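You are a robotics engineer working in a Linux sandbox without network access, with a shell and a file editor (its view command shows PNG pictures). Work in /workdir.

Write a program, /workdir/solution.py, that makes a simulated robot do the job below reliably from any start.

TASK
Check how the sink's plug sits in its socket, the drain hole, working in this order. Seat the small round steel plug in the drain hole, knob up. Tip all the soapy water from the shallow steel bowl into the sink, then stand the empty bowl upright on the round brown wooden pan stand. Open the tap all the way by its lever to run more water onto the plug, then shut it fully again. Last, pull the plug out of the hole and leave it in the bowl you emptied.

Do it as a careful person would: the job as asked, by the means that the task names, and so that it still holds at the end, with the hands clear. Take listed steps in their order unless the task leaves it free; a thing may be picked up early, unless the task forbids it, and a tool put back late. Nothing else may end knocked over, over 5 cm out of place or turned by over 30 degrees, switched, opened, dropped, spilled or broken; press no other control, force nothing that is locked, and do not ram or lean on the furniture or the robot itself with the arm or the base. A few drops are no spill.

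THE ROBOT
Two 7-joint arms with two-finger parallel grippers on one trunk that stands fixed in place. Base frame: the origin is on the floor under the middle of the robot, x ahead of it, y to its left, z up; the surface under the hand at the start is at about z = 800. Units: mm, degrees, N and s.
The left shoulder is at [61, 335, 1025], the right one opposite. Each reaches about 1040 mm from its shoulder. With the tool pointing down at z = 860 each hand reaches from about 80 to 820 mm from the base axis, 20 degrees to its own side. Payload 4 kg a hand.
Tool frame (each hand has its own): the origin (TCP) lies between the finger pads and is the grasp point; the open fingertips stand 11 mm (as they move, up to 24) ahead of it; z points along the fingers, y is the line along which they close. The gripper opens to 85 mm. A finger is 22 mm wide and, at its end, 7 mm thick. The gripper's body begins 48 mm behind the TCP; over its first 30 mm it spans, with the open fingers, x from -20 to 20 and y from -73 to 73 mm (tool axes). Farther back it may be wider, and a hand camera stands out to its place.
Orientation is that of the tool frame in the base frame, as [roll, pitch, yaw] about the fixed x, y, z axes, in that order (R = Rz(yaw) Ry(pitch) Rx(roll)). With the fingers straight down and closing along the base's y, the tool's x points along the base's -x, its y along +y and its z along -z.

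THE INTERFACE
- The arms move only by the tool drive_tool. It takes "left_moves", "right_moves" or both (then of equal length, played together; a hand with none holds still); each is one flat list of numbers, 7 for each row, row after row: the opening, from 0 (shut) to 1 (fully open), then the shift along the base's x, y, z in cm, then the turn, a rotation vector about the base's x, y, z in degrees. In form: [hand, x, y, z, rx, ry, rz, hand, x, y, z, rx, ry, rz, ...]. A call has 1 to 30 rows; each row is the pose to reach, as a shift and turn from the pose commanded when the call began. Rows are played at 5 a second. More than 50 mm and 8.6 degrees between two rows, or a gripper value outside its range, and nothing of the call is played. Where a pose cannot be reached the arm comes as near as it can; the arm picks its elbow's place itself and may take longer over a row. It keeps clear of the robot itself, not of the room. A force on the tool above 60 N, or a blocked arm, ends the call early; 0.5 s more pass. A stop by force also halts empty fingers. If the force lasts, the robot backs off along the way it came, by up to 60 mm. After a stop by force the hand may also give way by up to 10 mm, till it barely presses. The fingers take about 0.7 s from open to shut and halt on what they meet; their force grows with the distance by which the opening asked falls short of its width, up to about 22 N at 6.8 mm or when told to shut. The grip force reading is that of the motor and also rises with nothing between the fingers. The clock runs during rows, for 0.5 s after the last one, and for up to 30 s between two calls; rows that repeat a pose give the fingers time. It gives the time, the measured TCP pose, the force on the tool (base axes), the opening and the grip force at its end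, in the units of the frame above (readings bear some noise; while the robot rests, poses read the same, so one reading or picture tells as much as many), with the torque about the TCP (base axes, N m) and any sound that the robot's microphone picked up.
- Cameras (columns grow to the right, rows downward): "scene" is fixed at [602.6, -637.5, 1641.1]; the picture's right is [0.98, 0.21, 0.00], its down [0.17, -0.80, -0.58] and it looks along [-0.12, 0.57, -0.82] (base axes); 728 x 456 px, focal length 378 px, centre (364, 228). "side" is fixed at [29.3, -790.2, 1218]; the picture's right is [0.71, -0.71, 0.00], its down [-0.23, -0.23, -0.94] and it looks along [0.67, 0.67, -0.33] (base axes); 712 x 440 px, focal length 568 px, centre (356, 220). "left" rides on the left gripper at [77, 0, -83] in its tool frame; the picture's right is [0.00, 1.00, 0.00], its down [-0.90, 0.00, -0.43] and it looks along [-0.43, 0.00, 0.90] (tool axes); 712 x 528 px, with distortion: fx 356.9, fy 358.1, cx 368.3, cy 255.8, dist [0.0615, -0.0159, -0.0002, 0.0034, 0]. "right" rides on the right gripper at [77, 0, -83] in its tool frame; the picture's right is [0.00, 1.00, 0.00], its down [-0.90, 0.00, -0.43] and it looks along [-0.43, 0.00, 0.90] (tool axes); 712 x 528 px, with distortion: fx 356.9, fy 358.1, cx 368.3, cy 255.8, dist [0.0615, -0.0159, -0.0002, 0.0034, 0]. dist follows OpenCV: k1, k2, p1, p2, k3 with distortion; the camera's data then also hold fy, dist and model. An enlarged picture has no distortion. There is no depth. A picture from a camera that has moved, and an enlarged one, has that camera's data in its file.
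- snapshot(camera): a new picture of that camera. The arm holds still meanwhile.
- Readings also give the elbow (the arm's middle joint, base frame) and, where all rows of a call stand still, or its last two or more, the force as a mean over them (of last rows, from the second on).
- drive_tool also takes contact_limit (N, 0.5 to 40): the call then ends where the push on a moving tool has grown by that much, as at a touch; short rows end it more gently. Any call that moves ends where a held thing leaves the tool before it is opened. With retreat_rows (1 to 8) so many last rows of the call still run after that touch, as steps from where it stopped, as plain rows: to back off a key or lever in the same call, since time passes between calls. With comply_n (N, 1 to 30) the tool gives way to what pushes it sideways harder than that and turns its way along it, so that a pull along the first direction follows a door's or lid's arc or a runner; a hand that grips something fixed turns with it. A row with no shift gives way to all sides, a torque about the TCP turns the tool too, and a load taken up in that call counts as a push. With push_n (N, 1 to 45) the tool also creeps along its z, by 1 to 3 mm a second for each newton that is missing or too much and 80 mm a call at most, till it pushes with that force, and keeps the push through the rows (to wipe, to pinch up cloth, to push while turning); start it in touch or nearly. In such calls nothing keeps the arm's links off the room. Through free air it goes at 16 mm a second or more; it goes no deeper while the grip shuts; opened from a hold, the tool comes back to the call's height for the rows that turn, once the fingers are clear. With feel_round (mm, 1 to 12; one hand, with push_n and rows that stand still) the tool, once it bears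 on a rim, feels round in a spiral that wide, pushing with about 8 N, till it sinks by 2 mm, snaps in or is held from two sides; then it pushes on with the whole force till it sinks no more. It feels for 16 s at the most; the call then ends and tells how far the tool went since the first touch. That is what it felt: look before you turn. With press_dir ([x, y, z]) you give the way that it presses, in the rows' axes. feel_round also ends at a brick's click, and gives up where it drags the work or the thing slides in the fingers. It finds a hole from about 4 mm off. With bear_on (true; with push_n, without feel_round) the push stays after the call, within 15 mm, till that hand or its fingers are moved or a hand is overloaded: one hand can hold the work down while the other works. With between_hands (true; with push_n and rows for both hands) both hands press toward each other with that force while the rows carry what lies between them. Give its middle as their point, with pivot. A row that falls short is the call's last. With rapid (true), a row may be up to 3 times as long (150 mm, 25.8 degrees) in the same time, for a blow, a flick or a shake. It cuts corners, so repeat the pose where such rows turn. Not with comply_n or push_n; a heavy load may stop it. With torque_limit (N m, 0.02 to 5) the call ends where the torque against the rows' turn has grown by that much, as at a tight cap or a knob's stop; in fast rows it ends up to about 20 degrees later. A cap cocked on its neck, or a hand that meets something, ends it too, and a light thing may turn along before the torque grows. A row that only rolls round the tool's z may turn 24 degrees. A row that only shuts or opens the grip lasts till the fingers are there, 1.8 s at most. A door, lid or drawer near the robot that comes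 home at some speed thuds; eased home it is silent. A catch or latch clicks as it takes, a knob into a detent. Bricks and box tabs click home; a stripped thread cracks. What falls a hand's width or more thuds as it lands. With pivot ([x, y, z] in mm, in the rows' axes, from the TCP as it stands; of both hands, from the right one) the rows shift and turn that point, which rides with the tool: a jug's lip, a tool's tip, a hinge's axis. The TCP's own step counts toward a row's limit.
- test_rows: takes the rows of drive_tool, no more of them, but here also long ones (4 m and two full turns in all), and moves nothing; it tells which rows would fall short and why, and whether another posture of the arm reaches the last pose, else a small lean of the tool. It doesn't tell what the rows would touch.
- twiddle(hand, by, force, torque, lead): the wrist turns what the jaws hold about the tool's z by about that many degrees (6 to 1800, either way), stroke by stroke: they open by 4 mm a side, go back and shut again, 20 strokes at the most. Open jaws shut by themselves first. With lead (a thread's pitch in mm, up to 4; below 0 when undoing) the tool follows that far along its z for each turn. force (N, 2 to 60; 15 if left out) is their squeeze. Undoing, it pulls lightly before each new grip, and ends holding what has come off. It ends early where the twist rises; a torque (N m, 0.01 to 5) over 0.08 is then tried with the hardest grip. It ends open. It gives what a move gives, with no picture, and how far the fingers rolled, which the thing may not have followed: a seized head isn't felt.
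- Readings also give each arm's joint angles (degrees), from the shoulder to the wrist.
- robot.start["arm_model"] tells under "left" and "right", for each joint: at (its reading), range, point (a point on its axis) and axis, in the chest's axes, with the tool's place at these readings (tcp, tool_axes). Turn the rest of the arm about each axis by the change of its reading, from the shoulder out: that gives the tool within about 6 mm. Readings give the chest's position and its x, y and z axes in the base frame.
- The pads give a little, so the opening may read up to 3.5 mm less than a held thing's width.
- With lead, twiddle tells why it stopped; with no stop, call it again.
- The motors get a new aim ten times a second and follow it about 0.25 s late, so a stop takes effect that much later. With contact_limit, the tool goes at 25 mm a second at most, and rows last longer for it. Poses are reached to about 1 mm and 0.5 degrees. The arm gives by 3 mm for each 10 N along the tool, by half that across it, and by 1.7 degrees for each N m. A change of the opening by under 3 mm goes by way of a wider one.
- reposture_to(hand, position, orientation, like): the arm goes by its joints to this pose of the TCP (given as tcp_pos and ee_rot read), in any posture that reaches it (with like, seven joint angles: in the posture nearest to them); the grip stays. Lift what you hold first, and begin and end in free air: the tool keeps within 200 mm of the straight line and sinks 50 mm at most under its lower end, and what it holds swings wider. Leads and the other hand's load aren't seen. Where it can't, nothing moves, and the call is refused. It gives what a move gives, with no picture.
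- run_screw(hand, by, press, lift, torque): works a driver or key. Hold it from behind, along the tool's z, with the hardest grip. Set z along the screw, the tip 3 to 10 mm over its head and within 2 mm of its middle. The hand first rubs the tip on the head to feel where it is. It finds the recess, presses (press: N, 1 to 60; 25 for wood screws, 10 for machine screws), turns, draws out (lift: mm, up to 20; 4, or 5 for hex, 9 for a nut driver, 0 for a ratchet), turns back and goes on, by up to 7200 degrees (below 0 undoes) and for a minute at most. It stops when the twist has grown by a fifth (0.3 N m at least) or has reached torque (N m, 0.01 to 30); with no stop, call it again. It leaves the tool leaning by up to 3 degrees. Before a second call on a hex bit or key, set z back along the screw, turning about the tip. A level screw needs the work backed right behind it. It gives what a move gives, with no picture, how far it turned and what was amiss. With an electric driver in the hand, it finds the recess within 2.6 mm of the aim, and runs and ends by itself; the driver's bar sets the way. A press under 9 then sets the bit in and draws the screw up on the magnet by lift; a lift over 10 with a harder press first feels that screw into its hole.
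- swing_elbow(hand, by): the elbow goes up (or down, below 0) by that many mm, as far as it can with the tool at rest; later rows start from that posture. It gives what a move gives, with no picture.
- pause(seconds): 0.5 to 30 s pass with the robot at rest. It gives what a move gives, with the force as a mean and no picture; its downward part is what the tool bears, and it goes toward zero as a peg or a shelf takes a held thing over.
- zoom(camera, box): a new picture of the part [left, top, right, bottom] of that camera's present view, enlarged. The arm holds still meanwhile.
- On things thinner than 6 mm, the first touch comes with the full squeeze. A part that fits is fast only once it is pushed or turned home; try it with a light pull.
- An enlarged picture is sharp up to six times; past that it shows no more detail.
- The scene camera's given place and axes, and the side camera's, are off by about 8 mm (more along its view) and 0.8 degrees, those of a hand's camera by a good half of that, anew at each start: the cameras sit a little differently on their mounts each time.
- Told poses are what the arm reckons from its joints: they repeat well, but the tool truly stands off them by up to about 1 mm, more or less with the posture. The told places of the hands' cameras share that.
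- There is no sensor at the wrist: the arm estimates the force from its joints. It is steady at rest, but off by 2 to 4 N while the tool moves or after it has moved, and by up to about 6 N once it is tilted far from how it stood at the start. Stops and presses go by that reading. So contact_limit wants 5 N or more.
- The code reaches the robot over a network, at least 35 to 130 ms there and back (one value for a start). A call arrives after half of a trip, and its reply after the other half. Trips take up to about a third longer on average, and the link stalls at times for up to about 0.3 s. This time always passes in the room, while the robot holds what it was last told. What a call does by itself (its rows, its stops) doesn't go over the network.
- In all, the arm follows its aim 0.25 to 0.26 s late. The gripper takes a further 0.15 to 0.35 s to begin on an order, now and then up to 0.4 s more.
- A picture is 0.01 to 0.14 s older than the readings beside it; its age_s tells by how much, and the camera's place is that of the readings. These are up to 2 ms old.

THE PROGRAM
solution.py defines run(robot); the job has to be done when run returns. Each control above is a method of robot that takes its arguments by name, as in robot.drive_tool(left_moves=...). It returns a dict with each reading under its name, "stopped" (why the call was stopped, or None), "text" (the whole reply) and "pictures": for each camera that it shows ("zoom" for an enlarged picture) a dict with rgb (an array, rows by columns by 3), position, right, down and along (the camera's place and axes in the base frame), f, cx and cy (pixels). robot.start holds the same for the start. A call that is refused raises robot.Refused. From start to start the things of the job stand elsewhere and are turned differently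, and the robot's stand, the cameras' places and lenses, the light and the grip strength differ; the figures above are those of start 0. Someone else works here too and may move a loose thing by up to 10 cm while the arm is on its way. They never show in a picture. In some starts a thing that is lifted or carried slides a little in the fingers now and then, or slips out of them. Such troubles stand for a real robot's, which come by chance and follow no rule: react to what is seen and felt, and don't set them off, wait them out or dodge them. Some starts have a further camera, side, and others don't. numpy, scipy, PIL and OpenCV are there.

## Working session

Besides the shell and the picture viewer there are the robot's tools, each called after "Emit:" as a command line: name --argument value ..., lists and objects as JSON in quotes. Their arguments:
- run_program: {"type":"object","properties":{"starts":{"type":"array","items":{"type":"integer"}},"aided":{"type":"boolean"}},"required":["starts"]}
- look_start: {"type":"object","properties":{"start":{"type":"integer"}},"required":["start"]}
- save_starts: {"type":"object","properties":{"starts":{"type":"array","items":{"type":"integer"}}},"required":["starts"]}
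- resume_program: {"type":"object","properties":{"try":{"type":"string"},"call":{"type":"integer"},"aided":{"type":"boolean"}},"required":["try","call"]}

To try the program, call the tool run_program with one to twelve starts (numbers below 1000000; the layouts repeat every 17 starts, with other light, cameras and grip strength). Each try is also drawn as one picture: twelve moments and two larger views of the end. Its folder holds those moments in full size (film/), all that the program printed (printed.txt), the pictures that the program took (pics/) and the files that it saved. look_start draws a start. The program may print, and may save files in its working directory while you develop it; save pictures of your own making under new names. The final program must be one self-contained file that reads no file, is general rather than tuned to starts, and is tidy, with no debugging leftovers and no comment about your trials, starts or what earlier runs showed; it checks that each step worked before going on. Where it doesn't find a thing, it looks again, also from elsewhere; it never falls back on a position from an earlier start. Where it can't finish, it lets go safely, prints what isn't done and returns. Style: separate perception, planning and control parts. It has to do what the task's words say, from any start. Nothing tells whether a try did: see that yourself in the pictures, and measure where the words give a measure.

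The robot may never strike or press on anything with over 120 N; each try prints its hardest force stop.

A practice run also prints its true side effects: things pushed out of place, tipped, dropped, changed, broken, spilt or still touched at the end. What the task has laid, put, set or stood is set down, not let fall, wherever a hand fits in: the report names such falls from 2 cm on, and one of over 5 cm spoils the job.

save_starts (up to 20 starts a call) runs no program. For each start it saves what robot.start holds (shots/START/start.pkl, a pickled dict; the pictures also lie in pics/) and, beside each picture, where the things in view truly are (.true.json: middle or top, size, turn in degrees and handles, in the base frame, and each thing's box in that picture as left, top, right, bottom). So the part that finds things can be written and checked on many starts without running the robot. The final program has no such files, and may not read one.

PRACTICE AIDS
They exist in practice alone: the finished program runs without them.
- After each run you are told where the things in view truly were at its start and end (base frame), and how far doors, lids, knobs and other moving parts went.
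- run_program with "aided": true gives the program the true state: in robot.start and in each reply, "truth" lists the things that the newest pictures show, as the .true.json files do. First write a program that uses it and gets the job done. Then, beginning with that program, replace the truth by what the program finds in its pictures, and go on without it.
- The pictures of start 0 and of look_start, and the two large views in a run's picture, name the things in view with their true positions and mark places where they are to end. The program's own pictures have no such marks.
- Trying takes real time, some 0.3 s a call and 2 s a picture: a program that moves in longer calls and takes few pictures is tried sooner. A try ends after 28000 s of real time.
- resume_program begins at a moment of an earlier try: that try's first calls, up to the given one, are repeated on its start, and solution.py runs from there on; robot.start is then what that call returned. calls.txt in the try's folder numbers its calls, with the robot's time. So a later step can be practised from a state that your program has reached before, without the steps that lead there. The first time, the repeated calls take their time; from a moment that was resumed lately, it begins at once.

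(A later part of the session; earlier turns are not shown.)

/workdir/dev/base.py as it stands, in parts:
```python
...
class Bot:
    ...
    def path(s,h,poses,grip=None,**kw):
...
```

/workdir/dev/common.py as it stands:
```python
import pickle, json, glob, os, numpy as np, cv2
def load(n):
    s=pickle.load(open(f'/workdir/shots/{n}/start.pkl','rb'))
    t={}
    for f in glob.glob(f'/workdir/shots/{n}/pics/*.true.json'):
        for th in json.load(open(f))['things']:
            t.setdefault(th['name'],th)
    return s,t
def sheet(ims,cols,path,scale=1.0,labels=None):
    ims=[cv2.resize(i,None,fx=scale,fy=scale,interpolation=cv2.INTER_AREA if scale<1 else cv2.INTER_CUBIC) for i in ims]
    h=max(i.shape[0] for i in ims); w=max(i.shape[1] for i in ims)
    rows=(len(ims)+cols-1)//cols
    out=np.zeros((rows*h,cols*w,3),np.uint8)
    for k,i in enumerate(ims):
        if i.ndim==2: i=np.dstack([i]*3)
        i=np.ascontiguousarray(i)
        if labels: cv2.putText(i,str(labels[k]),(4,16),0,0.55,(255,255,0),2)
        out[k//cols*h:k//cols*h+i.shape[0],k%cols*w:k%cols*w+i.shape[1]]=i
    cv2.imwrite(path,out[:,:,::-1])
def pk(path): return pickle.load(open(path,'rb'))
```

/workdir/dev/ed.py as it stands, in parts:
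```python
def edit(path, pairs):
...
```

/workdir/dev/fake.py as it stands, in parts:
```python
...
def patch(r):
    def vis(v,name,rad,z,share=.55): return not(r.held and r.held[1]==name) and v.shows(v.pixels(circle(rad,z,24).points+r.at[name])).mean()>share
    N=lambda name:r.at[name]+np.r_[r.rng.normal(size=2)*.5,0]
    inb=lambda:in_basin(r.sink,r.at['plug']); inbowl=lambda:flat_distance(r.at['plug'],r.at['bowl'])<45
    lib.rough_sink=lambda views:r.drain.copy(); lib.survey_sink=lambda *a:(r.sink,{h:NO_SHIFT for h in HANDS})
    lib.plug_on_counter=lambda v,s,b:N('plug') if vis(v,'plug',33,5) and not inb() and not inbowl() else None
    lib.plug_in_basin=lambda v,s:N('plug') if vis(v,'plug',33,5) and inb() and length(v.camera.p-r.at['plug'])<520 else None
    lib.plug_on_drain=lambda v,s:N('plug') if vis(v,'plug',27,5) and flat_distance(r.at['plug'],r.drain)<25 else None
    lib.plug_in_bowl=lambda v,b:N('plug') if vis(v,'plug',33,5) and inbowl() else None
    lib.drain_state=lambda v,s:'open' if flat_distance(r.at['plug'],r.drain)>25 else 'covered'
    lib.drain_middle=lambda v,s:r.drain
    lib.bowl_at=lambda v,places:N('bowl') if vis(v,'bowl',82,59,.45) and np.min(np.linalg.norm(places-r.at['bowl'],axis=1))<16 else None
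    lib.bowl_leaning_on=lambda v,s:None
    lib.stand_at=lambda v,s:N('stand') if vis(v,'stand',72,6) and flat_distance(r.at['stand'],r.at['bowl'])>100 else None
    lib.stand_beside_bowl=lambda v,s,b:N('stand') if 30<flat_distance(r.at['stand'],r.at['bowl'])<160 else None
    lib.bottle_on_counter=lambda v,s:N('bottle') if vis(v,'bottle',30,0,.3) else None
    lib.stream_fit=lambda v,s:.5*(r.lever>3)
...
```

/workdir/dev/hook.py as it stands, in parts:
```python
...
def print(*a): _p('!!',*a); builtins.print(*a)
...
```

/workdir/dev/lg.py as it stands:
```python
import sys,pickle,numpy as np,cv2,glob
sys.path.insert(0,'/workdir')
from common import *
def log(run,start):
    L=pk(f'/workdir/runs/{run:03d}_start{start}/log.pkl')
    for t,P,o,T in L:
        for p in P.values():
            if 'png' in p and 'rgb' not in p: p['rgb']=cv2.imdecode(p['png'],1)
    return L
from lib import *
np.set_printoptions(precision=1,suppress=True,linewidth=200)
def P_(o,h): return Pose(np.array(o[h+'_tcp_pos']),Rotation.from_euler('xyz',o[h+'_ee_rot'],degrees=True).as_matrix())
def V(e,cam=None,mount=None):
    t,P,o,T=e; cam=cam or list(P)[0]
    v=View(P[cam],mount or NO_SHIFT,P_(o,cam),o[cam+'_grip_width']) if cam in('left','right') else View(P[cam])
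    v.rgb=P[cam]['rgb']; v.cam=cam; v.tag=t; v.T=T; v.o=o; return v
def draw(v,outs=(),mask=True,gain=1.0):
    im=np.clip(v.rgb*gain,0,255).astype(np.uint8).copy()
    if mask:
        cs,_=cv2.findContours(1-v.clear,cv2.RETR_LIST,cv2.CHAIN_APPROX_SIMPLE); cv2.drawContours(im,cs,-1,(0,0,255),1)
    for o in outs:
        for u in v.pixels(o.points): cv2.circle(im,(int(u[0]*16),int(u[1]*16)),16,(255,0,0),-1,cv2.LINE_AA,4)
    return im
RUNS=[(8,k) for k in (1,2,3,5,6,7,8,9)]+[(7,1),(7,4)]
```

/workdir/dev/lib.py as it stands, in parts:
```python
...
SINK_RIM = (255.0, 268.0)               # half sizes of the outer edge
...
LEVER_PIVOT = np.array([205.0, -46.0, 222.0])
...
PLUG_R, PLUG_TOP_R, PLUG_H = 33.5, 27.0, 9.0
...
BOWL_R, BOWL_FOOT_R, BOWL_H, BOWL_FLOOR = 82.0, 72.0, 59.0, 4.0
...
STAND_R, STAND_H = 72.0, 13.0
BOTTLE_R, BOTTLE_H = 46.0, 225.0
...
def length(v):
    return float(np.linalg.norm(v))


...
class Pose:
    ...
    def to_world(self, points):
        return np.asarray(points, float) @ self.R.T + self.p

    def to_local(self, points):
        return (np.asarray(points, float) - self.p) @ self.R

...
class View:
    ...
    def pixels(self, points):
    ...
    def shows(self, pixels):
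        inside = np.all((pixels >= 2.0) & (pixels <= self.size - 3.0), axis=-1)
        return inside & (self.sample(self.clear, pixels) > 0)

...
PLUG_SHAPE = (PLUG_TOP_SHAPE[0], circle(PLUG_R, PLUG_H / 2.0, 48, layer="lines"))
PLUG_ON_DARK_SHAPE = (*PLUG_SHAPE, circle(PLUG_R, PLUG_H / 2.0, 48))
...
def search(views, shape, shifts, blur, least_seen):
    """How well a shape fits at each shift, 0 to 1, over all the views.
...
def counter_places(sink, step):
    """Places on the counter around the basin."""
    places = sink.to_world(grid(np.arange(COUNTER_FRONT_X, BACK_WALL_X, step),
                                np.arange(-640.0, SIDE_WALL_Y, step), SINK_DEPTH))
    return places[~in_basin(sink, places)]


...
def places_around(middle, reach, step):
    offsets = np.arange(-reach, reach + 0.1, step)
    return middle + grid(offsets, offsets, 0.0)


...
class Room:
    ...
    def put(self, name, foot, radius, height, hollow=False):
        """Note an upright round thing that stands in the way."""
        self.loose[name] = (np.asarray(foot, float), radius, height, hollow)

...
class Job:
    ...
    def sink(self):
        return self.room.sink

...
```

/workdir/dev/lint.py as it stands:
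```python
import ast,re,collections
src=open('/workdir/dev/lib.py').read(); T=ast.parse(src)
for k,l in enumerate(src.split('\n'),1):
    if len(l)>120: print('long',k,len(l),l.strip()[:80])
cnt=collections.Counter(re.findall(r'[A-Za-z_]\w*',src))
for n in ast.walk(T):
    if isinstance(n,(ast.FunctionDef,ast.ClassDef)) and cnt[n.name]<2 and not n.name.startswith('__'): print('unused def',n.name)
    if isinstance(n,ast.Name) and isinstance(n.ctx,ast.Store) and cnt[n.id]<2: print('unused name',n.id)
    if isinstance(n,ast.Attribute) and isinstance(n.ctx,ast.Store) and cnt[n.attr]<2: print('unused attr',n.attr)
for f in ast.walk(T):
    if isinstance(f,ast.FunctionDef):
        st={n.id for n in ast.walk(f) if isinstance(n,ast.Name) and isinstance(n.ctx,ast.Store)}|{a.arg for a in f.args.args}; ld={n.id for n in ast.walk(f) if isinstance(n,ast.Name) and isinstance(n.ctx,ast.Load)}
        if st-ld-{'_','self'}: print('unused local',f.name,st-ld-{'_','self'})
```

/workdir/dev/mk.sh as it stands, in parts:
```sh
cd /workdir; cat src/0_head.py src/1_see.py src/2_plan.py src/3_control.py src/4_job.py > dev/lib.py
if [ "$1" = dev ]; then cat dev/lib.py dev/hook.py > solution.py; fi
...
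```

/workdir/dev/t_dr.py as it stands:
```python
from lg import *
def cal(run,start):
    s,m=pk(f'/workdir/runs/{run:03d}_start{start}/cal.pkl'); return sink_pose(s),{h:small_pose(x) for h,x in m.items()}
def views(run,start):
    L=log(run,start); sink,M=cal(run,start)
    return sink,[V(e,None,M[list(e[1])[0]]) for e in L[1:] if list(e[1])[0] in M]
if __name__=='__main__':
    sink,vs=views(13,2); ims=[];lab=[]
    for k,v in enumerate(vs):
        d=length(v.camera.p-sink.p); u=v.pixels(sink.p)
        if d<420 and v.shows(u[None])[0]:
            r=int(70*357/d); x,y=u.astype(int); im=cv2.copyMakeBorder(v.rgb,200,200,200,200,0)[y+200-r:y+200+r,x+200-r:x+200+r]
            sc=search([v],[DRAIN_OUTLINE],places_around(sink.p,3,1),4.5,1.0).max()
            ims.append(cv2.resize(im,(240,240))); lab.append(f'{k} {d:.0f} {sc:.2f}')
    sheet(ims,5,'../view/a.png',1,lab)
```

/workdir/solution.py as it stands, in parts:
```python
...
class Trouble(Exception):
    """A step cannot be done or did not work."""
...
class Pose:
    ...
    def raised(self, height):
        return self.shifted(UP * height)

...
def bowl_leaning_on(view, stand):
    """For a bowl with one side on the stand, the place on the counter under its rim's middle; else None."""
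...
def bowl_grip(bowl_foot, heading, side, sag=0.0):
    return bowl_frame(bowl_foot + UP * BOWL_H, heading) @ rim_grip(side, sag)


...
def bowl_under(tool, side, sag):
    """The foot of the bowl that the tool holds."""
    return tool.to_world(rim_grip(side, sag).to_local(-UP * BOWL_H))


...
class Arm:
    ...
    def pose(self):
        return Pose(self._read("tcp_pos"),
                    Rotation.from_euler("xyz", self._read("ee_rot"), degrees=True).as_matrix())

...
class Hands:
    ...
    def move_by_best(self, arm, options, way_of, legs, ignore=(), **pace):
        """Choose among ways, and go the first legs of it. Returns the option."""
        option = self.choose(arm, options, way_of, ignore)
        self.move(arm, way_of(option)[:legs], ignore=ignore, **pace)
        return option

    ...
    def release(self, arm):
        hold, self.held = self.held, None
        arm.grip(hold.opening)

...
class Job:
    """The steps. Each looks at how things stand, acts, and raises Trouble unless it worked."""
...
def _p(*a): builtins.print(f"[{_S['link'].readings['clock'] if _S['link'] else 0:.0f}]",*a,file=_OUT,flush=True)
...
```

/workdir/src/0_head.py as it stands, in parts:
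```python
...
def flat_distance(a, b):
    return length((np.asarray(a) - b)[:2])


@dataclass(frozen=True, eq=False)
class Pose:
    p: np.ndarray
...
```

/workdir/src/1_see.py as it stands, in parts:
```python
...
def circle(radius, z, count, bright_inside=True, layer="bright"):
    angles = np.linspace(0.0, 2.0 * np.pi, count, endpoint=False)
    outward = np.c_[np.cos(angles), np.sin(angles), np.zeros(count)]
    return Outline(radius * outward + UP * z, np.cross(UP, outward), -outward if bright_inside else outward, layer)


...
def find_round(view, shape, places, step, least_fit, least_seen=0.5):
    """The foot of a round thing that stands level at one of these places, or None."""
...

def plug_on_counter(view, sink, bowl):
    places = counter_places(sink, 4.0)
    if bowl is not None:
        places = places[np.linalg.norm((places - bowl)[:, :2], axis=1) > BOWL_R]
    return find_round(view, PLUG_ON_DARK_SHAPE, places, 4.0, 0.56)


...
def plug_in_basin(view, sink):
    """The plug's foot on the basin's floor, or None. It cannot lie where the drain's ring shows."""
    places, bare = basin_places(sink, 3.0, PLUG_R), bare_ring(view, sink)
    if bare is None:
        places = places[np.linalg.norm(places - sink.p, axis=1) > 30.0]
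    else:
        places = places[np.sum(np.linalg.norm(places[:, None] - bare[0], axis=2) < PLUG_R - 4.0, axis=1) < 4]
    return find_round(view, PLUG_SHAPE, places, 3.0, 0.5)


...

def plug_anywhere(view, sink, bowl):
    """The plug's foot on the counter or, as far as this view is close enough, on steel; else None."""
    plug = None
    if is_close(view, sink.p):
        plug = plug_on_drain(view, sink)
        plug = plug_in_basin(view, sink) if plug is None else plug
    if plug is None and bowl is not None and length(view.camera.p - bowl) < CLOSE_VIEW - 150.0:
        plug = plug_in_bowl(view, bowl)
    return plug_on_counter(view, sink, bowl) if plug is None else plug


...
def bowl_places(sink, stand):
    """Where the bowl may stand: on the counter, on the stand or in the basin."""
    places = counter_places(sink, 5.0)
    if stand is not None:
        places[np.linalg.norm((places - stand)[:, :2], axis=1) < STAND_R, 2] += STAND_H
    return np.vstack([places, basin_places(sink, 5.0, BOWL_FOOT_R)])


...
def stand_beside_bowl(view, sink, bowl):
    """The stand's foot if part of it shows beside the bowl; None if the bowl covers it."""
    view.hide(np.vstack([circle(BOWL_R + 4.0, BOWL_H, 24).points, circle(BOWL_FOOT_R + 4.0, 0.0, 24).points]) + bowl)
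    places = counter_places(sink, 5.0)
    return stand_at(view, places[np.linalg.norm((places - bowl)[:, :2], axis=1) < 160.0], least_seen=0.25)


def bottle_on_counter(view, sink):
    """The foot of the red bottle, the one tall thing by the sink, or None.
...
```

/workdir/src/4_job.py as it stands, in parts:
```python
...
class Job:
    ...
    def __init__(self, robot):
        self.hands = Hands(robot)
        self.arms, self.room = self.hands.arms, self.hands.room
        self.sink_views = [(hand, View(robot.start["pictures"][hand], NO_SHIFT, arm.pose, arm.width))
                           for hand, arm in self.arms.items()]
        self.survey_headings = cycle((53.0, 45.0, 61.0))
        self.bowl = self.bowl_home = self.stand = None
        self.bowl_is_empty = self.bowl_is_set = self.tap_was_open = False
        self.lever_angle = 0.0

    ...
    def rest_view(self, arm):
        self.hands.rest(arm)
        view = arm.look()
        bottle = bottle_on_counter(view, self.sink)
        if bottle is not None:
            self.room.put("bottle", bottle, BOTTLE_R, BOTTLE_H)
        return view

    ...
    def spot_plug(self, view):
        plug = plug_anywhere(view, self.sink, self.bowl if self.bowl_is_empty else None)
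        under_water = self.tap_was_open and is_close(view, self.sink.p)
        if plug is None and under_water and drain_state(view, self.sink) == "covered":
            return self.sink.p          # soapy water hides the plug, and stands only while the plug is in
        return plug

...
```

View /workdir/view/a.png

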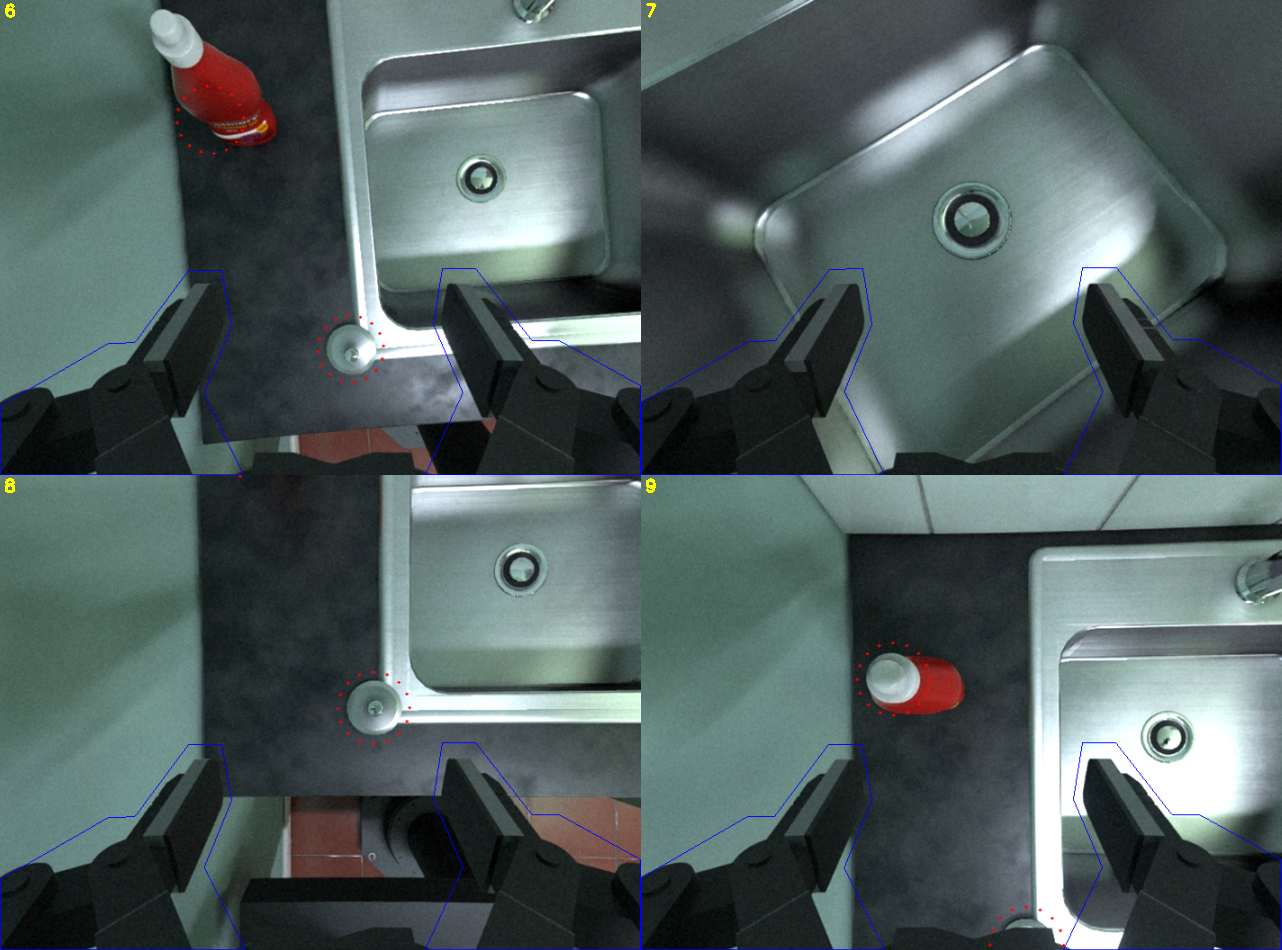

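```bash
cd /workdir/dev; cat > t_rim2.py <<'E'
from t_dr import *
import re,os
from multiprocessing import Pool
def best(v,sh,places):
    if len(places)==0: return 0,None
    fits=search([v],sh,places,4.,.5); b=(0,None)
    for _ in range(4):
        r=places[np.argmax(fits)]; fits=np.where(np.linalg.norm(places-r,axis=1)<16,-1,fits)
        near=places_around(r,6,.6); f=search([v],sh,near,1.8,.5)
        if f.max()>b[0]: b=(float(f.max()),near[f.argmax()])
    return b
def job(d):
    run,start=map(int,re.findall(r'(\d+)_start(\d+)',d)[0]); out=[]
    try: sink,vs=views(run,start)
    except Exception as e: return out
    pl=counter_places(sink,4.); l=np.abs(sink.to_local(pl)[:,:2]); pl=pl[np.all(l<np.array(SINK_RIM)+PLUG_R,axis=1)]
    for k,v in enumerate(vs):
        if v.tag=='survey' or 'plug' not in v.T or v.o[v.cam+'_grip_width']<30: continue
        t=np.array(v.T['plug']['centre']); on=np.min(np.linalg.norm((pl-t)[:,:2],axis=1))<4 and t[2]<825
        p=pl[(np.linalg.norm((pl-t)[:,:2],axis=1)>45)|(t[2]<700)]
        b=v.T.get('steel bowl of soapy water')
        if b: p=p[np.linalg.norm((p-b['centre'])[:,:2],axis=1)>BOWL_R]
        p=p[v.shows(v.pixels(p[:,None]))[:,0]]
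        s1,p1=best(v,PLUG_SHAPE,p); s2,p2=best(v,PLUG_ON_DARK_SHAPE,p)
        tr=None
        if on and v.shows(v.pixels(t[None,None]))[0,0]:
            q=places_around(np.r_[t[:2],pl[0,2]],4,1); tr=[round(float(search([v],sh,q,1.8,.5).max()),2) for sh in (PLUG_SHAPE,PLUG_ON_DARK_SHAPE)]+[sink.to_local(t).round().tolist(),v.T['plug'].get('tilt'),round(length(v.camera.p-t))]
        out.append((run,start,k,v.tag,v.cam,round(s1,2),None if p1 is None else sink.to_local(p1).round().tolist(),round(s2,2),None if p2 is None else sink.to_local(p2).round().tolist(),tr))
    return out
if __name__=='__main__':
    ds=[os.path.dirname(f) for f in sorted(glob.glob('/workdir/runs/0[1-4]*/cal.pkl')) if not '039' in f]; print(len(ds))
    with Pool(2) as P: R=sum(P.map(job,ds,1),[])
    pickle.dump(R,open('rim.pkl','wb')); print(len(R))
    for r in sorted(R,key=lambda r:-r[5])[:14]: print('L',r[:7])
    for r in sorted(R,key=lambda r:-r[7])[:14]: print('D',r[:5],r[7:9])
    for r in R:
        if r[9]: print('T',r[:5],r[9])
E
OMP_NUM_THREADS=1 timeout 560 python t_rim2.py
```

```text
82
1805
L (21, 43, 26, 'close_views', 'left', 0.61, [205.0, -2.0, 170.0])
L (21, 43, 37, 'close_views', 'left', 0.61, [204.0, -3.0, 170.0])
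L (21, 43, 70, 'close_views', 'left', 0.6, [206.0, -2.0, 170.0])
L (21, 43, 92, 'close_views', 'left', 0.59, [204.0, -3.0, 170.0])
L (21, 43, 48, 'close_views', 'left', 0.58, [204.0, -3.0, 170.0])
L (21, 43, 59, 'close_views', 'left', 0.57, [205.0, -3.0, 170.0])
L (21, 43, 103, 'close_views', 'left', 0.56, [204.0, -4.0, 170.0])
L (21, 32, 111, 'close_views', 'left', 0.54, [204.0, -3.0, 170.0])
L (21, 43, 81, 'close_views', 'left', 0.54, [203.0, -3.0, 170.0])
L (21, 32, 141, 'close_views', 'left', 0.53, [202.0, -4.0, 170.0])
L (21, 32, 66, 'close_views', 'left', 0.52, [205.0, -3.0, 170.0])
L (21, 32, 96, 'close_views', 'left', 0.52, [203.0, -5.0, 170.0])
L (21, 32, 126, 'close_views', 'left', 0.52, [204.0, -3.0, 170.0])
L (23, 60, 9, 'rest_view', 'left', 0.52, [206.0, -3.0, 170.0])
D (19, 6, 8, 'rest_view', 'left') (0.51, [-220.0, 231.0, 170.0])
D (20, 32, 13, 'rest_view', 'left') (0.51, [-220.0, 235.0, 170.0])
D (21, 32, 6, 'rest_view', 'left') (0.51, [-221.0, 235.0, 170.0])
D (19, 12, 8, 'rest_view', 'left') (0.5, [-220.0, 231.0, 170.0])
D (19, 6, 20, 'rest_view', 'left') (0.5, [-219.0, 232.0, 170.0])
D (20, 25, 9, 'rest_view', 'left') (0.5, [-220.0, 231.0, 170.0])
D (20, 25, 14, 'rest_view', 'left') (0.5, [-219.0, 231.0, 170.0])
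D (20, 25, 15, 'run_tap', 'left') (0.5, [-219.0, 232.0, 170.0])
D (20, 25, 16, 'run_tap', 'left') (0.5, [-220.0, 231.0, 170.0])
D (20, 31, 9, 'rest_view', 'left') (0.5, [-220.0, 235.0, 170.0])
D (20, 31, 14, 'rest_view', 'left') (0.5, [-220.0, 235.0, 170.0])
D (20, 31, 15, 'run_tap', 'left') (0.5, [-220.0, 235.0, 170.0])
D (21, 32, 33, 'run_tap', 'left') (0.5, [-220.0, 232.0, 170.0])
D (21, 32, 36, 'run_tap', 'left') (0.5, [-220.0, 232.0, 170.0])
T (21, 38, 6, 'rest_view', 'left') [0.56, 0.55, [-146.0, 287.0, 183.0], 3, 436]
T (21, 38, 9, 'close_views', 'left') [0.72, 0.76, [-146.0, 287.0, 183.0], 3, 270]
T (21, 38, 10, 'take_plug', 'left') [0.75, 0.72, [-146.0, 287.0, 183.0], 3, 210]
T (22, 32, 6, 'rest_view', 'left') [0.45, 0.41, [-123.0, 255.0, 184.0], 0, 426]
T (22, 32, 8, 'views_over', 'left') [0.68, 0.63, [-123.0, 255.0, 184.0], 0, 404]
T (22, 32, 9, 'rest_view', 'left') [0.47, 0.42, [-123.0, 255.0, 184.0], 0, 426]
T (22, 32, 11, 'views_over', 'left') [0.64, 0.6, [-123.0, 255.0, 184.0], 0, 404]
T (22, 32, 12, 'take_plug', 'left') [0.6, 0.56, [-123.0, 255.0, 184.0], 0, 201]
T (22, 32, 13, 'rest_view', 'left') [0.47, 0.42, [-123.0, 255.0, 184.0], 0, 426]
T (22, 32, 15, 'views_over', 'left') [0.64, 0.59, [-123.0, 255.0, 184.0], 0, 403]
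T (22, 32, 16, 'take_plug', 'left') [0.64, 0.6, [-123.0, 255.0, 184.0], 0, 202]
T (40, 127, 6, 'rest_view', 'left') [0.49, 0.5, [-235.0, 277.0, 185.0], 4, 461]
T (40, 127, 8, 'views_over', 'left') [0.59, 0.54, [-235.0, 277.0, 185.0], 4, 393]
T (40, 127, 10, 'rest_view', 'left') [0.54, 0.53, [-235.0, 277.0, 185.0], 4, 461]
T (40, 127, 12, 'views_over', 'left') [0.59, 0.55, [-235.0, 277.0, 185.0], 4, 393]
T (40, 127, 14, 'rest_view', 'left') [0.51, 0.51, [-235.0, 277.0, 185.0], 4, 461]
T (40, 127, 16, 'views_over', 'left') [0.62, 0.56, [-235.0, 277.0, 185.0], 4, 393]
T (40, 127, 17, 'take_plug', 'left') [0.7, 0.74, [-235.0, 277.0, 185.0], 4, 209]
```

```bash
cd /workdir/dev; python - <<'E'
import pickle,numpy as np,collections
R=pickle.load(open('rim.pkl','rb'))
for name,s,p in (('L',5,6),('D',7,8)):
    C=collections.defaultdict(list)
    for r in R:
        if r[p] and r[s]>0.36: C[tuple(np.round(np.array(r[p][:2])/30)*30)].append((r[s],r[3]))
    print(name)
    for k,v in sorted(C.items(),key=lambda kv:-max(kv[1])[0])[:12]: print('  ',[int(x) for x in k],len(v),max(v),collections.Counter(t for _,t in v).most_common(3))
E
```

```text
L
   [210, 0] 147 (0.61, 'close_views') [('rest_view', 84), ('run_tap', 32), ('close_views', 16)]
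   [-210, 240] 88 (0.48, 'run_tap') [('rest_view', 53), ('run_tap', 32), ('counter_views', 2)]
   [180, -30] 3 (0.44, 'put_bowl') [('put_bowl', 3)]
   [-210, -240] 3 (0.39, 'rest_view') [('rest_view', 2), ('bowl_stands_well', 1)]
   [-240, 240] 1 (0.38, 'take_plug') [('take_plug', 1)]
   [-300, -30] 1 (0.38, 'run_tap') [('run_tap', 1)]
   [210, -300] 1 (0.37, 'rest_view') [('rest_view', 1)]
   [-300, -240] 2 (0.37, 'rest_view') [('rest_view', 2)]
D
   [-210, 240] 153 (0.51, 'rest_view') [('rest_view', 95), ('run_tap', 47), ('counter_views', 9)]
   [-210, -240] 109 (0.43, 'rest_view') [('rest_view', 94), ('counter_views', 11), ('bowl_stands_well', 4)]
   [-240, 240] 3 (0.42, 'take_plug') [('take_plug', 3)]
   [-150, 240] 1 (0.39, 'take_plug') [('take_plug', 1)]
   [180, -30] 2 (0.39, 'put_bowl') [('put_bowl', 2)]
   [-60, 240] 2 (0.38, 'take_plug') [('take_plug', 2)]
   [90, 240] 1 (0.38, 'take_plug') [('take_plug', 1)]
   [-240, -240] 1 (0.37, 'close_views') [('close_views', 1)]
   [210, 240] 2 (0.37, 'take_plug') [('take_plug', 2)]
```

```bash
cd /workdir/dev
python - <<'E'
from ed import edit
edit('1_see.py',[('''def plug_on_counter(view, sink, bowl):
    places = counter_places(sink, 4.0)
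    if bowl is not None:
        places = places[np.linalg.norm((places - bowl)[:, :2], axis=1) > BOWL_R]
    return find_round(view, PLUG_ON_DARK_SHAPE, places, 4.0, 0.56)
''','''def outside(places, middle, radius):
    return np.linalg.norm((places - middle)[:, :2], axis=1) > radius


def plug_on_counter(view, sink, bowl, bottle):
    """The plug's foot on the dark counter or on the sink's rim, or None.

    The tap's base and, from above, the bottle's cap look much like it; their places are left out.
    """
    places = counter_places(sink, 4.0)
    places = places[outside(places, sink.to_world(LEVER_PIVOT * [1, 0, 1]), 50.0)]
    if bowl is not None:
        places = places[outside(places, bowl, BOWL_R)]
    if bottle is not None:
        cap_share = min(BOTTLE_H / (view.camera.p[2] - bottle[2]), 1.0)
        places = places[outside(places + cap_share * (view.camera.p - places), bottle, BOTTLE_R)]
    on_steel = np.all(np.abs(sink.to_local(places)[:, :2]) < np.array(SINK_RIM) + PLUG_R, axis=1)
    plug = find_round(view, PLUG_ON_DARK_SHAPE, places, 4.0, 0.56)
    return find_round(view, PLUG_SHAPE, places[on_steel], 4.0, 0.53) if plug is None else plug
'''),
("def plug_anywhere(view, sink, bowl):","def plug_anywhere(view, sink, bowl, bottle):"),
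("return plug_on_counter(view, sink, bowl) if","return plug_on_counter(view, sink, bowl, bottle) if"),
("places = places[np.linalg.norm(places - sink.p, axis=1) > 30.0]","places = places[outside(places, sink.p, 30.0)]"),
("places[np.linalg.norm((places - stand)[:, :2], axis=1) < STAND_R, 2] += STAND_H","places[~outside(places, stand, STAND_R), 2] += STAND_H"),
("places[np.linalg.norm((places - bowl)[:, :2], axis=1) < 160.0]","places[~outside(places, bowl, 160.0)]"),
])
edit('4_job.py',[("self.bowl = self.bowl_home = self.stand = None","self.bowl = self.bowl_home = self.stand = self.bottle = None"),
('''            self.room.put("bottle", bottle''','''            self.bottle = bottle
            self.room.put("bottle", bottle'''),
("self.bowl if self.bowl_is_empty else None)","self.bowl if self.bowl_is_empty else None, self.bottle)")])
E
grep -n "outside" ../src/*.py
```

```text
../src/1_see.py:166:        inside, outside = (view.pixels(points + sign * blur * outline.inward) for sign in (1, -1))
../src/1_see.py:167:        visible = view.shows(inside) & view.shows(outside)
../src/1_see.py:169:            middle, (dx, dy) = (inside + outside) / 2.0, np.moveaxis(inside - outside, -1, 0)
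../src/1_see.py:175:            step = view.sample(layer, inside) - view.sample(layer, outside)
../src/1_see.py:313:def outside(places, middle, radius):
../src/1_see.py:323:    places = places[outside(places, sink.to_world(LEVER_PIVOT * [1, 0, 1]), 50.0)]
../src/1_see.py:325:        places = places[outside(places, bowl, BOWL_R)]
../src/1_see.py:328:        places = places[outside(places + cap_share * (view.camera.p - places), bottle, BOTTLE_R)]
../src/1_see.py:355:        places = places[outside(places, sink.p, 30.0)]
../src/1_see.py:399:        places[~outside(places, stand, STAND_R), 2] += STAND_H
../src/1_see.py:436:    return stand_at(view, places[~outside(places, bowl, 160.0)], least_seen=0.25)
../src/2_plan.py:273:        outside = np.abs(np.c_[x - BASIN_MIDDLE_X, y]) - (np.array(BASIN_HALF) - 10.0 - corner)
../src/2_plan.py:274:        to_basin_wall = corner - np.linalg.norm(np.maximum(outside, 0.0), axis=1)
```

```bash
cd /workdir/dev; sed -i -E 's/\boutside\(places/beyond(places/g' ../src/1_see.py; python - <<'E'
from ed import edit
edit('1_see.py',[('''def beyond(places, middle, radius):
    return np.linalg.norm((places - middle)[:, :2], axis=1) > radius


''','')])
edit('0_head.py',[('''@dataclass(frozen=True, eq=False)
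class Pose:''','''def beyond(places, middle, radius):
    """Which of the places lie outside an upright cylinder."""
    return np.linalg.norm((places - middle)[:, :2], axis=1) > radius


@dataclass(frozen=True, eq=False)
class Pose:''')])
E
sed -i 's/lib.plug_on_counter=lambda v,s,b:/lib.plug_on_counter=lambda v,s,b,c:/' fake.py; cd ..; sh dev/mk.sh; python dev/lint.py; cd dev; cat > t_rim3.py <<'E'
from t_dr import *
import re,os,collections
from multiprocessing import Pool
def job(d):
    run,start=map(int,re.findall(r'(\d+)_start(\d+)',d)[0]); out=[]
    try: sink,vs=views(run,start)
    except Exception as e: return out
    bottle=None
    for k,v in enumerate(vs):
        if v.tag=='rest_view':
            b=bottle_on_counter(v,sink); bottle=bottle if b is None else b
        if v.tag=='survey' or 'plug' not in v.T or v.o[v.cam+'_grip_width']<30 or k>45: continue
        if not any(x in v.tag for x in ('rest_view','views','take_plug')): continue
        t=np.array(v.T['plug']['centre']); b=v.T.get('steel bowl of soapy water'); st=v.T.get('wooden pan stand')
        bowl=np.array(b['centre']) if b and st and flat_distance(np.array(b['centre']),st['centre'])<60 else None
        p=plug_on_counter(v,sink,bowl,bottle)
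        should=805<t[2]<822 and not(bowl is not None and flat_distance(t,bowl)<80) and v.shows(v.pixels(circle(33,0,12).points+t)[None])[0].all()
        kind='ok' if p is not None and flat_distance(p,t)<6 else 'FALSE' if p is not None else 'miss' if should else 'none'
        out.append((kind,run,start,k,v.tag,v.cam,None if p is None else sink.to_local(p).round().tolist(),sink.to_local(t).round().tolist(),v.T['plug'].get('tilt')))
    return out
if __name__=='__main__':
    ds=[os.path.dirname(f) for f in sorted(glob.glob('/workdir/runs/0[1-4]*/cal.pkl')) if not '039' in f]
    with Pool(2) as P: R=sum(P.map(job,ds,1),[])
    print(collections.Counter(r[0] for r in R))
    for r in R:
        if r[0] in('FALSE','miss'): print(r)
E
OMP_NUM_THREADS=1 timeout 570 python t_rim3.py
```

```text
Counter({'none': 976, 'ok': 179, 'miss': 5, 'FALSE': 4})
('FALSE', 16, 9, 21, 'counter_views', 'left', [107.0, 440.0, 170.0], [1.0, -2.0, 12.0], 0)
('FALSE', 16, 9, 27, 'counter_views', 'left', [107.0, 440.0, 170.0], [1.0, -2.0, 12.0], 0)
('FALSE', 16, 9, 33, 'counter_views', 'left', [106.0, 439.0, 170.0], [1.0, -2.0, 12.0], 0)
('FALSE', 16, 9, 39, 'counter_views', 'left', [107.0, 440.0, 170.0], [1.0, -2.0, 12.0], 0)
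('miss', 22, 32, 6, 'rest_view', 'left', None, [-123.0, 255.0, 184.0], 0)
('miss', 22, 32, 9, 'rest_view', 'left', None, [-123.0, 255.0, 184.0], 0)
('miss', 22, 32, 13, 'rest_view', 'left', None, [-123.0, 255.0, 184.0], 0)
('miss', 40, 127, 6, 'rest_view', 'left', None, [-235.0, 277.0, 185.0], 4)
('miss', 40, 127, 14, 'rest_view', 'left', None, [-235.0, 277.0, 185.0], 4)
```

```bash
cd /workdir/dev; cat > t_rim4.py <<'E'
from t_dr import *
sink,vs=views(16,9)
print([v.tag for v in vs[:22]])
bottle=next((b for b in (bottle_on_counter(v,sink) for v in vs[:6] if v.cam=='left') if b is not None),None); print('bottle',bottle)
print([plug_on_counter(vs[k],sink,None,bottle) for k in (21,27,33,39)])
E
OMP_NUM_THREADS=1 python t_rim4.py; OMP_NUM_THREADS=1 timeout 500 python fake.py 'range(17)' 'dict(verbose=True)' | cut -c1-160 | tail -4
```

```text
['survey', 'survey', 'survey', 'survey', 'counter_views', 'take_plug', 'counter_views', 'take_plug', 'counter_views', 'counter_views', 'look_into_basin', 'take_plug', 'seat_plug', 'counter_views', 'counter_views', 'take_bowl', 'counter_views', 'counter_views', 'counter_views', 'counter_views', 'counter_views', 'counter_views']
bottle [721.9 378.2 800.8]
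[None, None, None, None]
14 0 OK  t236 cpu18 carry 19/35 q6/wall/lim [20. 86. 12.] [16.  6.] 
15 0 OK  t233 cpu19 carry 19/35 q6/wall/lim [18. 78. 20.] [ 1. 13.] 
16 0 OK  t243 cpu17 carry 19/35 q6/wall/lim [21. 81.  6.] [ 1. 14.] 
17 of 17
```

```bash
cd /workdir; cat dev/mk.sh; diff -r dev/src_031 src
```

```text
cd /workdir; cat src/0_head.py src/1_see.py src/2_plan.py src/3_control.py src/4_job.py > dev/lib.py
if [ "$1" = dev ]; then cat dev/lib.py dev/hook.py > solution.py; fi
if [ "$1" = final ]; then cp dev/lib.py solution.py; fi
diff -r dev/src_031/0_head.py src/0_head.py
9c9
< from itertools import chain, cycle
---
> from itertools import chain, cycle, product
72a73,77
> 
> 
> def beyond(places, middle, radius):
>     """Which of the places lie outside an upright cylinder."""
>     return np.linalg.norm((places - middle)[:, :2], axis=1) > radius
diff -r dev/src_031/1_see.py src/1_see.py
18a19
> BOWL_FIT = 0.58                         # how well the bowl's shape has to fit a picture
312c313,317
< def plug_on_counter(view, sink, bowl):
---
> def plug_on_counter(view, sink, bowl, bottle):
>     """The plug's foot on the dark counter or on the sink's rim, or None.
> 
>     The tap's base and, from above, the bottle's cap look much like it; their places are left out.
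>     """
313a319
>     places = places[beyond(places, sink.to_world(LEVER_PIVOT * [1, 0, 1]), 50.0)]
315,316c321,327
<         places = places[np.linalg.norm((places - bowl)[:, :2], axis=1) > BOWL_R]
<     return find_round(view, PLUG_ON_DARK_SHAPE, places, 4.0, 0.56)
---
>         places = places[beyond(places, bowl, BOWL_R)]
>     if bottle is not None:
>         cap_share = min(BOTTLE_H / (view.camera.p[2] - bottle[2]), 1.0)
>         places = places[beyond(places + cap_share * (view.camera.p - places), bottle, BOTTLE_R)]
>     on_steel = np.all(np.abs(sink.to_local(places)[:, :2]) < np.array(SINK_RIM) + PLUG_R, axis=1)
>     plug = find_round(view, PLUG_ON_DARK_SHAPE, places, 4.0, 0.56)
>     return find_round(view, PLUG_SHAPE, places[on_steel], 4.0, 0.53) if plug is None else plug
340c351
<         places = places[np.linalg.norm(places - sink.p, axis=1) > 30.0]
---
>         places = places[beyond(places, sink.p, 30.0)]
361c372
< def plug_anywhere(view, sink, bowl):
---
> def plug_anywhere(view, sink, bowl, bottle):
369c380
<     return plug_on_counter(view, sink, bowl) if plug is None else plug
---
>     return plug_on_counter(view, sink, bowl, bottle) if plug is None else plug
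384c395
<         places[np.linalg.norm((places - stand)[:, :2], axis=1) < STAND_R, 2] += STAND_H
---
>         places[~beyond(places, stand, STAND_R), 2] += STAND_H
389c400,412
<     return find_round(view, BOWL_SHAPE, places, 5.0, 0.58)
---
>     return find_round(view, BOWL_SHAPE, places, 5.0, BOWL_FIT)
> 
> 
> def bowl_leaning_on(view, stand):
>     """For a bowl with one side on the stand, the place on the counter under its rim's middle; else None."""
>     for distance, heading in product((85.0, 105.0, 130.0), np.arange(0.0, 360.0, 30.0)):
>         away, slope = turn(z=heading)[:, 0], STAND_H / distance
>         lean = NO_SHIFT.turned(turn(*np.degrees(slope * np.cross(UP, away))), UP * BOWL_H).raised(slope * BOWL_FOOT_R)
>         bowl = find_round(view, [outline.at(lean) for outline in BOWL_SHAPE],
>                           places_around(stand + distance * away, 25.0, 5.0), 5.0, BOWL_FIT)
>         if bowl is not None:
>             return bowl
>     return None
409c432
<     return stand_at(view, places[np.linalg.norm((places - bowl)[:, :2], axis=1) < 160.0], least_seen=0.25)
---
>     return stand_at(view, places[~beyond(places, bowl, 160.0)], least_seen=0.25)
diff -r dev/src_031/2_plan.py src/2_plan.py
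86c86,99
< def pour_way(sink, side, x, sag):
---
> def low_lift(foot, stand):
>     """How high over the counter the full bowl is held at a place: just clear of it, and of the stand."""
>     gap = flat_distance(foot, stand) - BOWL_FOOT_R - STAND_R
>     return BOWL_LIFT + STAND_H * float(np.clip((35.0 - gap) / 25.0, 0.0, 1.0))
> 
> 
> def low_way(start, goal, stand, side, sag):
>     """Tool poses that carry the full bowl to a goal, rising only where the stand is in its way."""
>     poses = subdivide(start, [goal], 14.0, 8.0)
>     feet = [bowl_under(pose, side, sag) for pose in poses]
>     return [pose.raised(stand[2] + low_lift(foot, stand) - foot[2]) for pose, foot in zip(poses, feet)]
> 
> 
> def pour_way(sink, stand, side, x, sag):
92c105,106
<     level = bowl_frame(edge + [0.0, side * 25.0, BOWL_LIFT + BOWL_H], -90.0 * side)
---
>     place = edge + [0.0, side * 25.0, 0.0]
>     level = bowl_frame(place + UP * (low_lift(sink.to_world(place), stand) + BOWL_H), -90.0 * side)
diff -r dev/src_031/4_job.py src/4_job.py
50,51c50,51
<     def creep(self, arm, goal, force):
<         """Take what is held slowly to a pose. True if the force on the hand changed by this much on the way."""
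---
>     def creep(self, arm, waypoints, force):
>         """Take what is held slowly along a way. True if it ended early, at this change of the force on the hand."""
53c53
<         stopped = arm.press([goal], force)
---
>         stopped = arm.press(waypoints, force)
148c148
<             touched = self.creep(arm, grip.raised(-18.0), TOUCH)
---
>             touched = self.creep(arm, [grip.raised(-18.0)], TOUCH)
181a182
> HANGING_WEIGHT = 3.5                    # N; a full bowl that weighs less on the hand rests on something
194c195
<         self.bowl = self.bowl_home = self.stand = None
---
>         self.bowl = self.bowl_home = self.stand = self.bottle = None
236a238
>             self.bottle = bottle
282c284
<         plug = plug_anywhere(view, self.sink, self.bowl if self.bowl_is_empty else None)
---
>         plug = plug_anywhere(view, self.sink, self.bowl if self.bowl_is_empty else None, self.bottle)
375c377,378
<         return bowl_at(view, bowl_places(self.sink, self.stand))
---
>         bowl = bowl_at(view, bowl_places(self.sink, self.stand))
>         return bowl_leaning_on(view, self.stand) if bowl is None and self.stand is not None else bowl
467,471c470,479
<         if self.hands.creep(arm, goal, LANDING):
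<             grip = arm.pose.raised(-BOWL_LIFT)
<             self.hands.set_down(arm, grip)
<             self.note_bowl(bowl_under(grip, arm.side, FULL_SAG))
<             raise Trouble("the bowl has touched the counter on its way")
---
>         for _ in range(6):
>             if not self.hands.creep(arm, low_way(arm.pose, goal, self.stand, arm.side, FULL_SAG), LANDING):
>                 return
>             if arm.weigh() < HANGING_WEIGHT:
>                 break
>         foot = bowl_under(arm.pose, arm.side, FULL_SAG)
>         drop = UP * (self.stand[2] - foot[2])
>         self.hands.set_down(arm, arm.pose.shifted(drop))
>         self.note_bowl(foot + drop)
>         raise Trouble("the bowl no longer hangs free")
476c484
<             return pour_way(self.sink, arm.side, x, FULL_SAG)
---
>             return pour_way(self.sink, self.stand, arm.side, x, FULL_SAG)
```

```bash
cd /workdir/dev; cat > t_lean5.py <<'E'
from t_dr import *
import re,os,collections
from multiprocessing import Pool
def job(d):
    run,start=map(int,re.findall(r'(\d+)_start(\d+)',d)[0]); out=[]; seen=set()
    sink,vs=views(run,start)
    for k,v in enumerate(vs):
        st=v.T.get('wooden pan stand'); b=v.T.get('steel bowl of soapy water')
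        if v.cam!='right' or not st or not b or v.o['right_grip_width']<30: continue
        s=np.r_[st['centre'][:2],sink.p[2]+170]; c=flat_distance(np.array(b['centre']),s); key=(v.tag,c>150)
        if key in seen or c<150 or not v.shows(v.pixels(s[None,None]))[0,0]: continue
        seen.add(key); p=bowl_leaning_on(v,s); out.append((run,start,k,v.tag,round(c),None if p is None else (p-s).round().tolist()))
    return out
if __name__=='__main__':
    ds=[os.path.dirname(f) for f in sorted(glob.glob('/workdir/runs/0[234][013]_*/cal.pkl'))]
    with Pool(2) as P: R=sum(P.map(job,ds,1),[])
    print(len(R),[r for r in R if r[-1]])
E
OMP_NUM_THREADS=1 timeout 560 python t_lean5.py
cd ..; cat > dev/e41.py <<'E'

_pb=Job.put_bowl; _D={'n':0}
def _put(self,arm,place,sag,height,headings):
    if _D['n']==0:
        _D['n']=1; rng=np.random.default_rng(); way=(arm.pose.p-place)*[1,1,0]; way=(bowl_under(arm.pose,arm.side,sag)-place)*[1,1,0]
        spot=place+way/length(way)*rng.uniform(80,130); spot[1]=min(spot[1],-262.)
        def way_of(h):
            above=bowl_grip(spot,h,arm.side,sag).raised(height); return [arm.pose.raised(max(above.p[2]-arm.pose.p[2],0.)),above]
        self.hands.move_by_best(arm,headings,way_of,2,speed=130.,turn_rate=30.); _p('TEST let go at',spot-place); self.hands.release(arm)
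        raise Trouble('TEST: let go on purpose')
    return _pb(self,arm,place,sag,height,headings)
Job.put_bowl=_put
E
sh dev/mk.sh dev; cat dev/e41.py >> solution.py
```

```text
102 []
```

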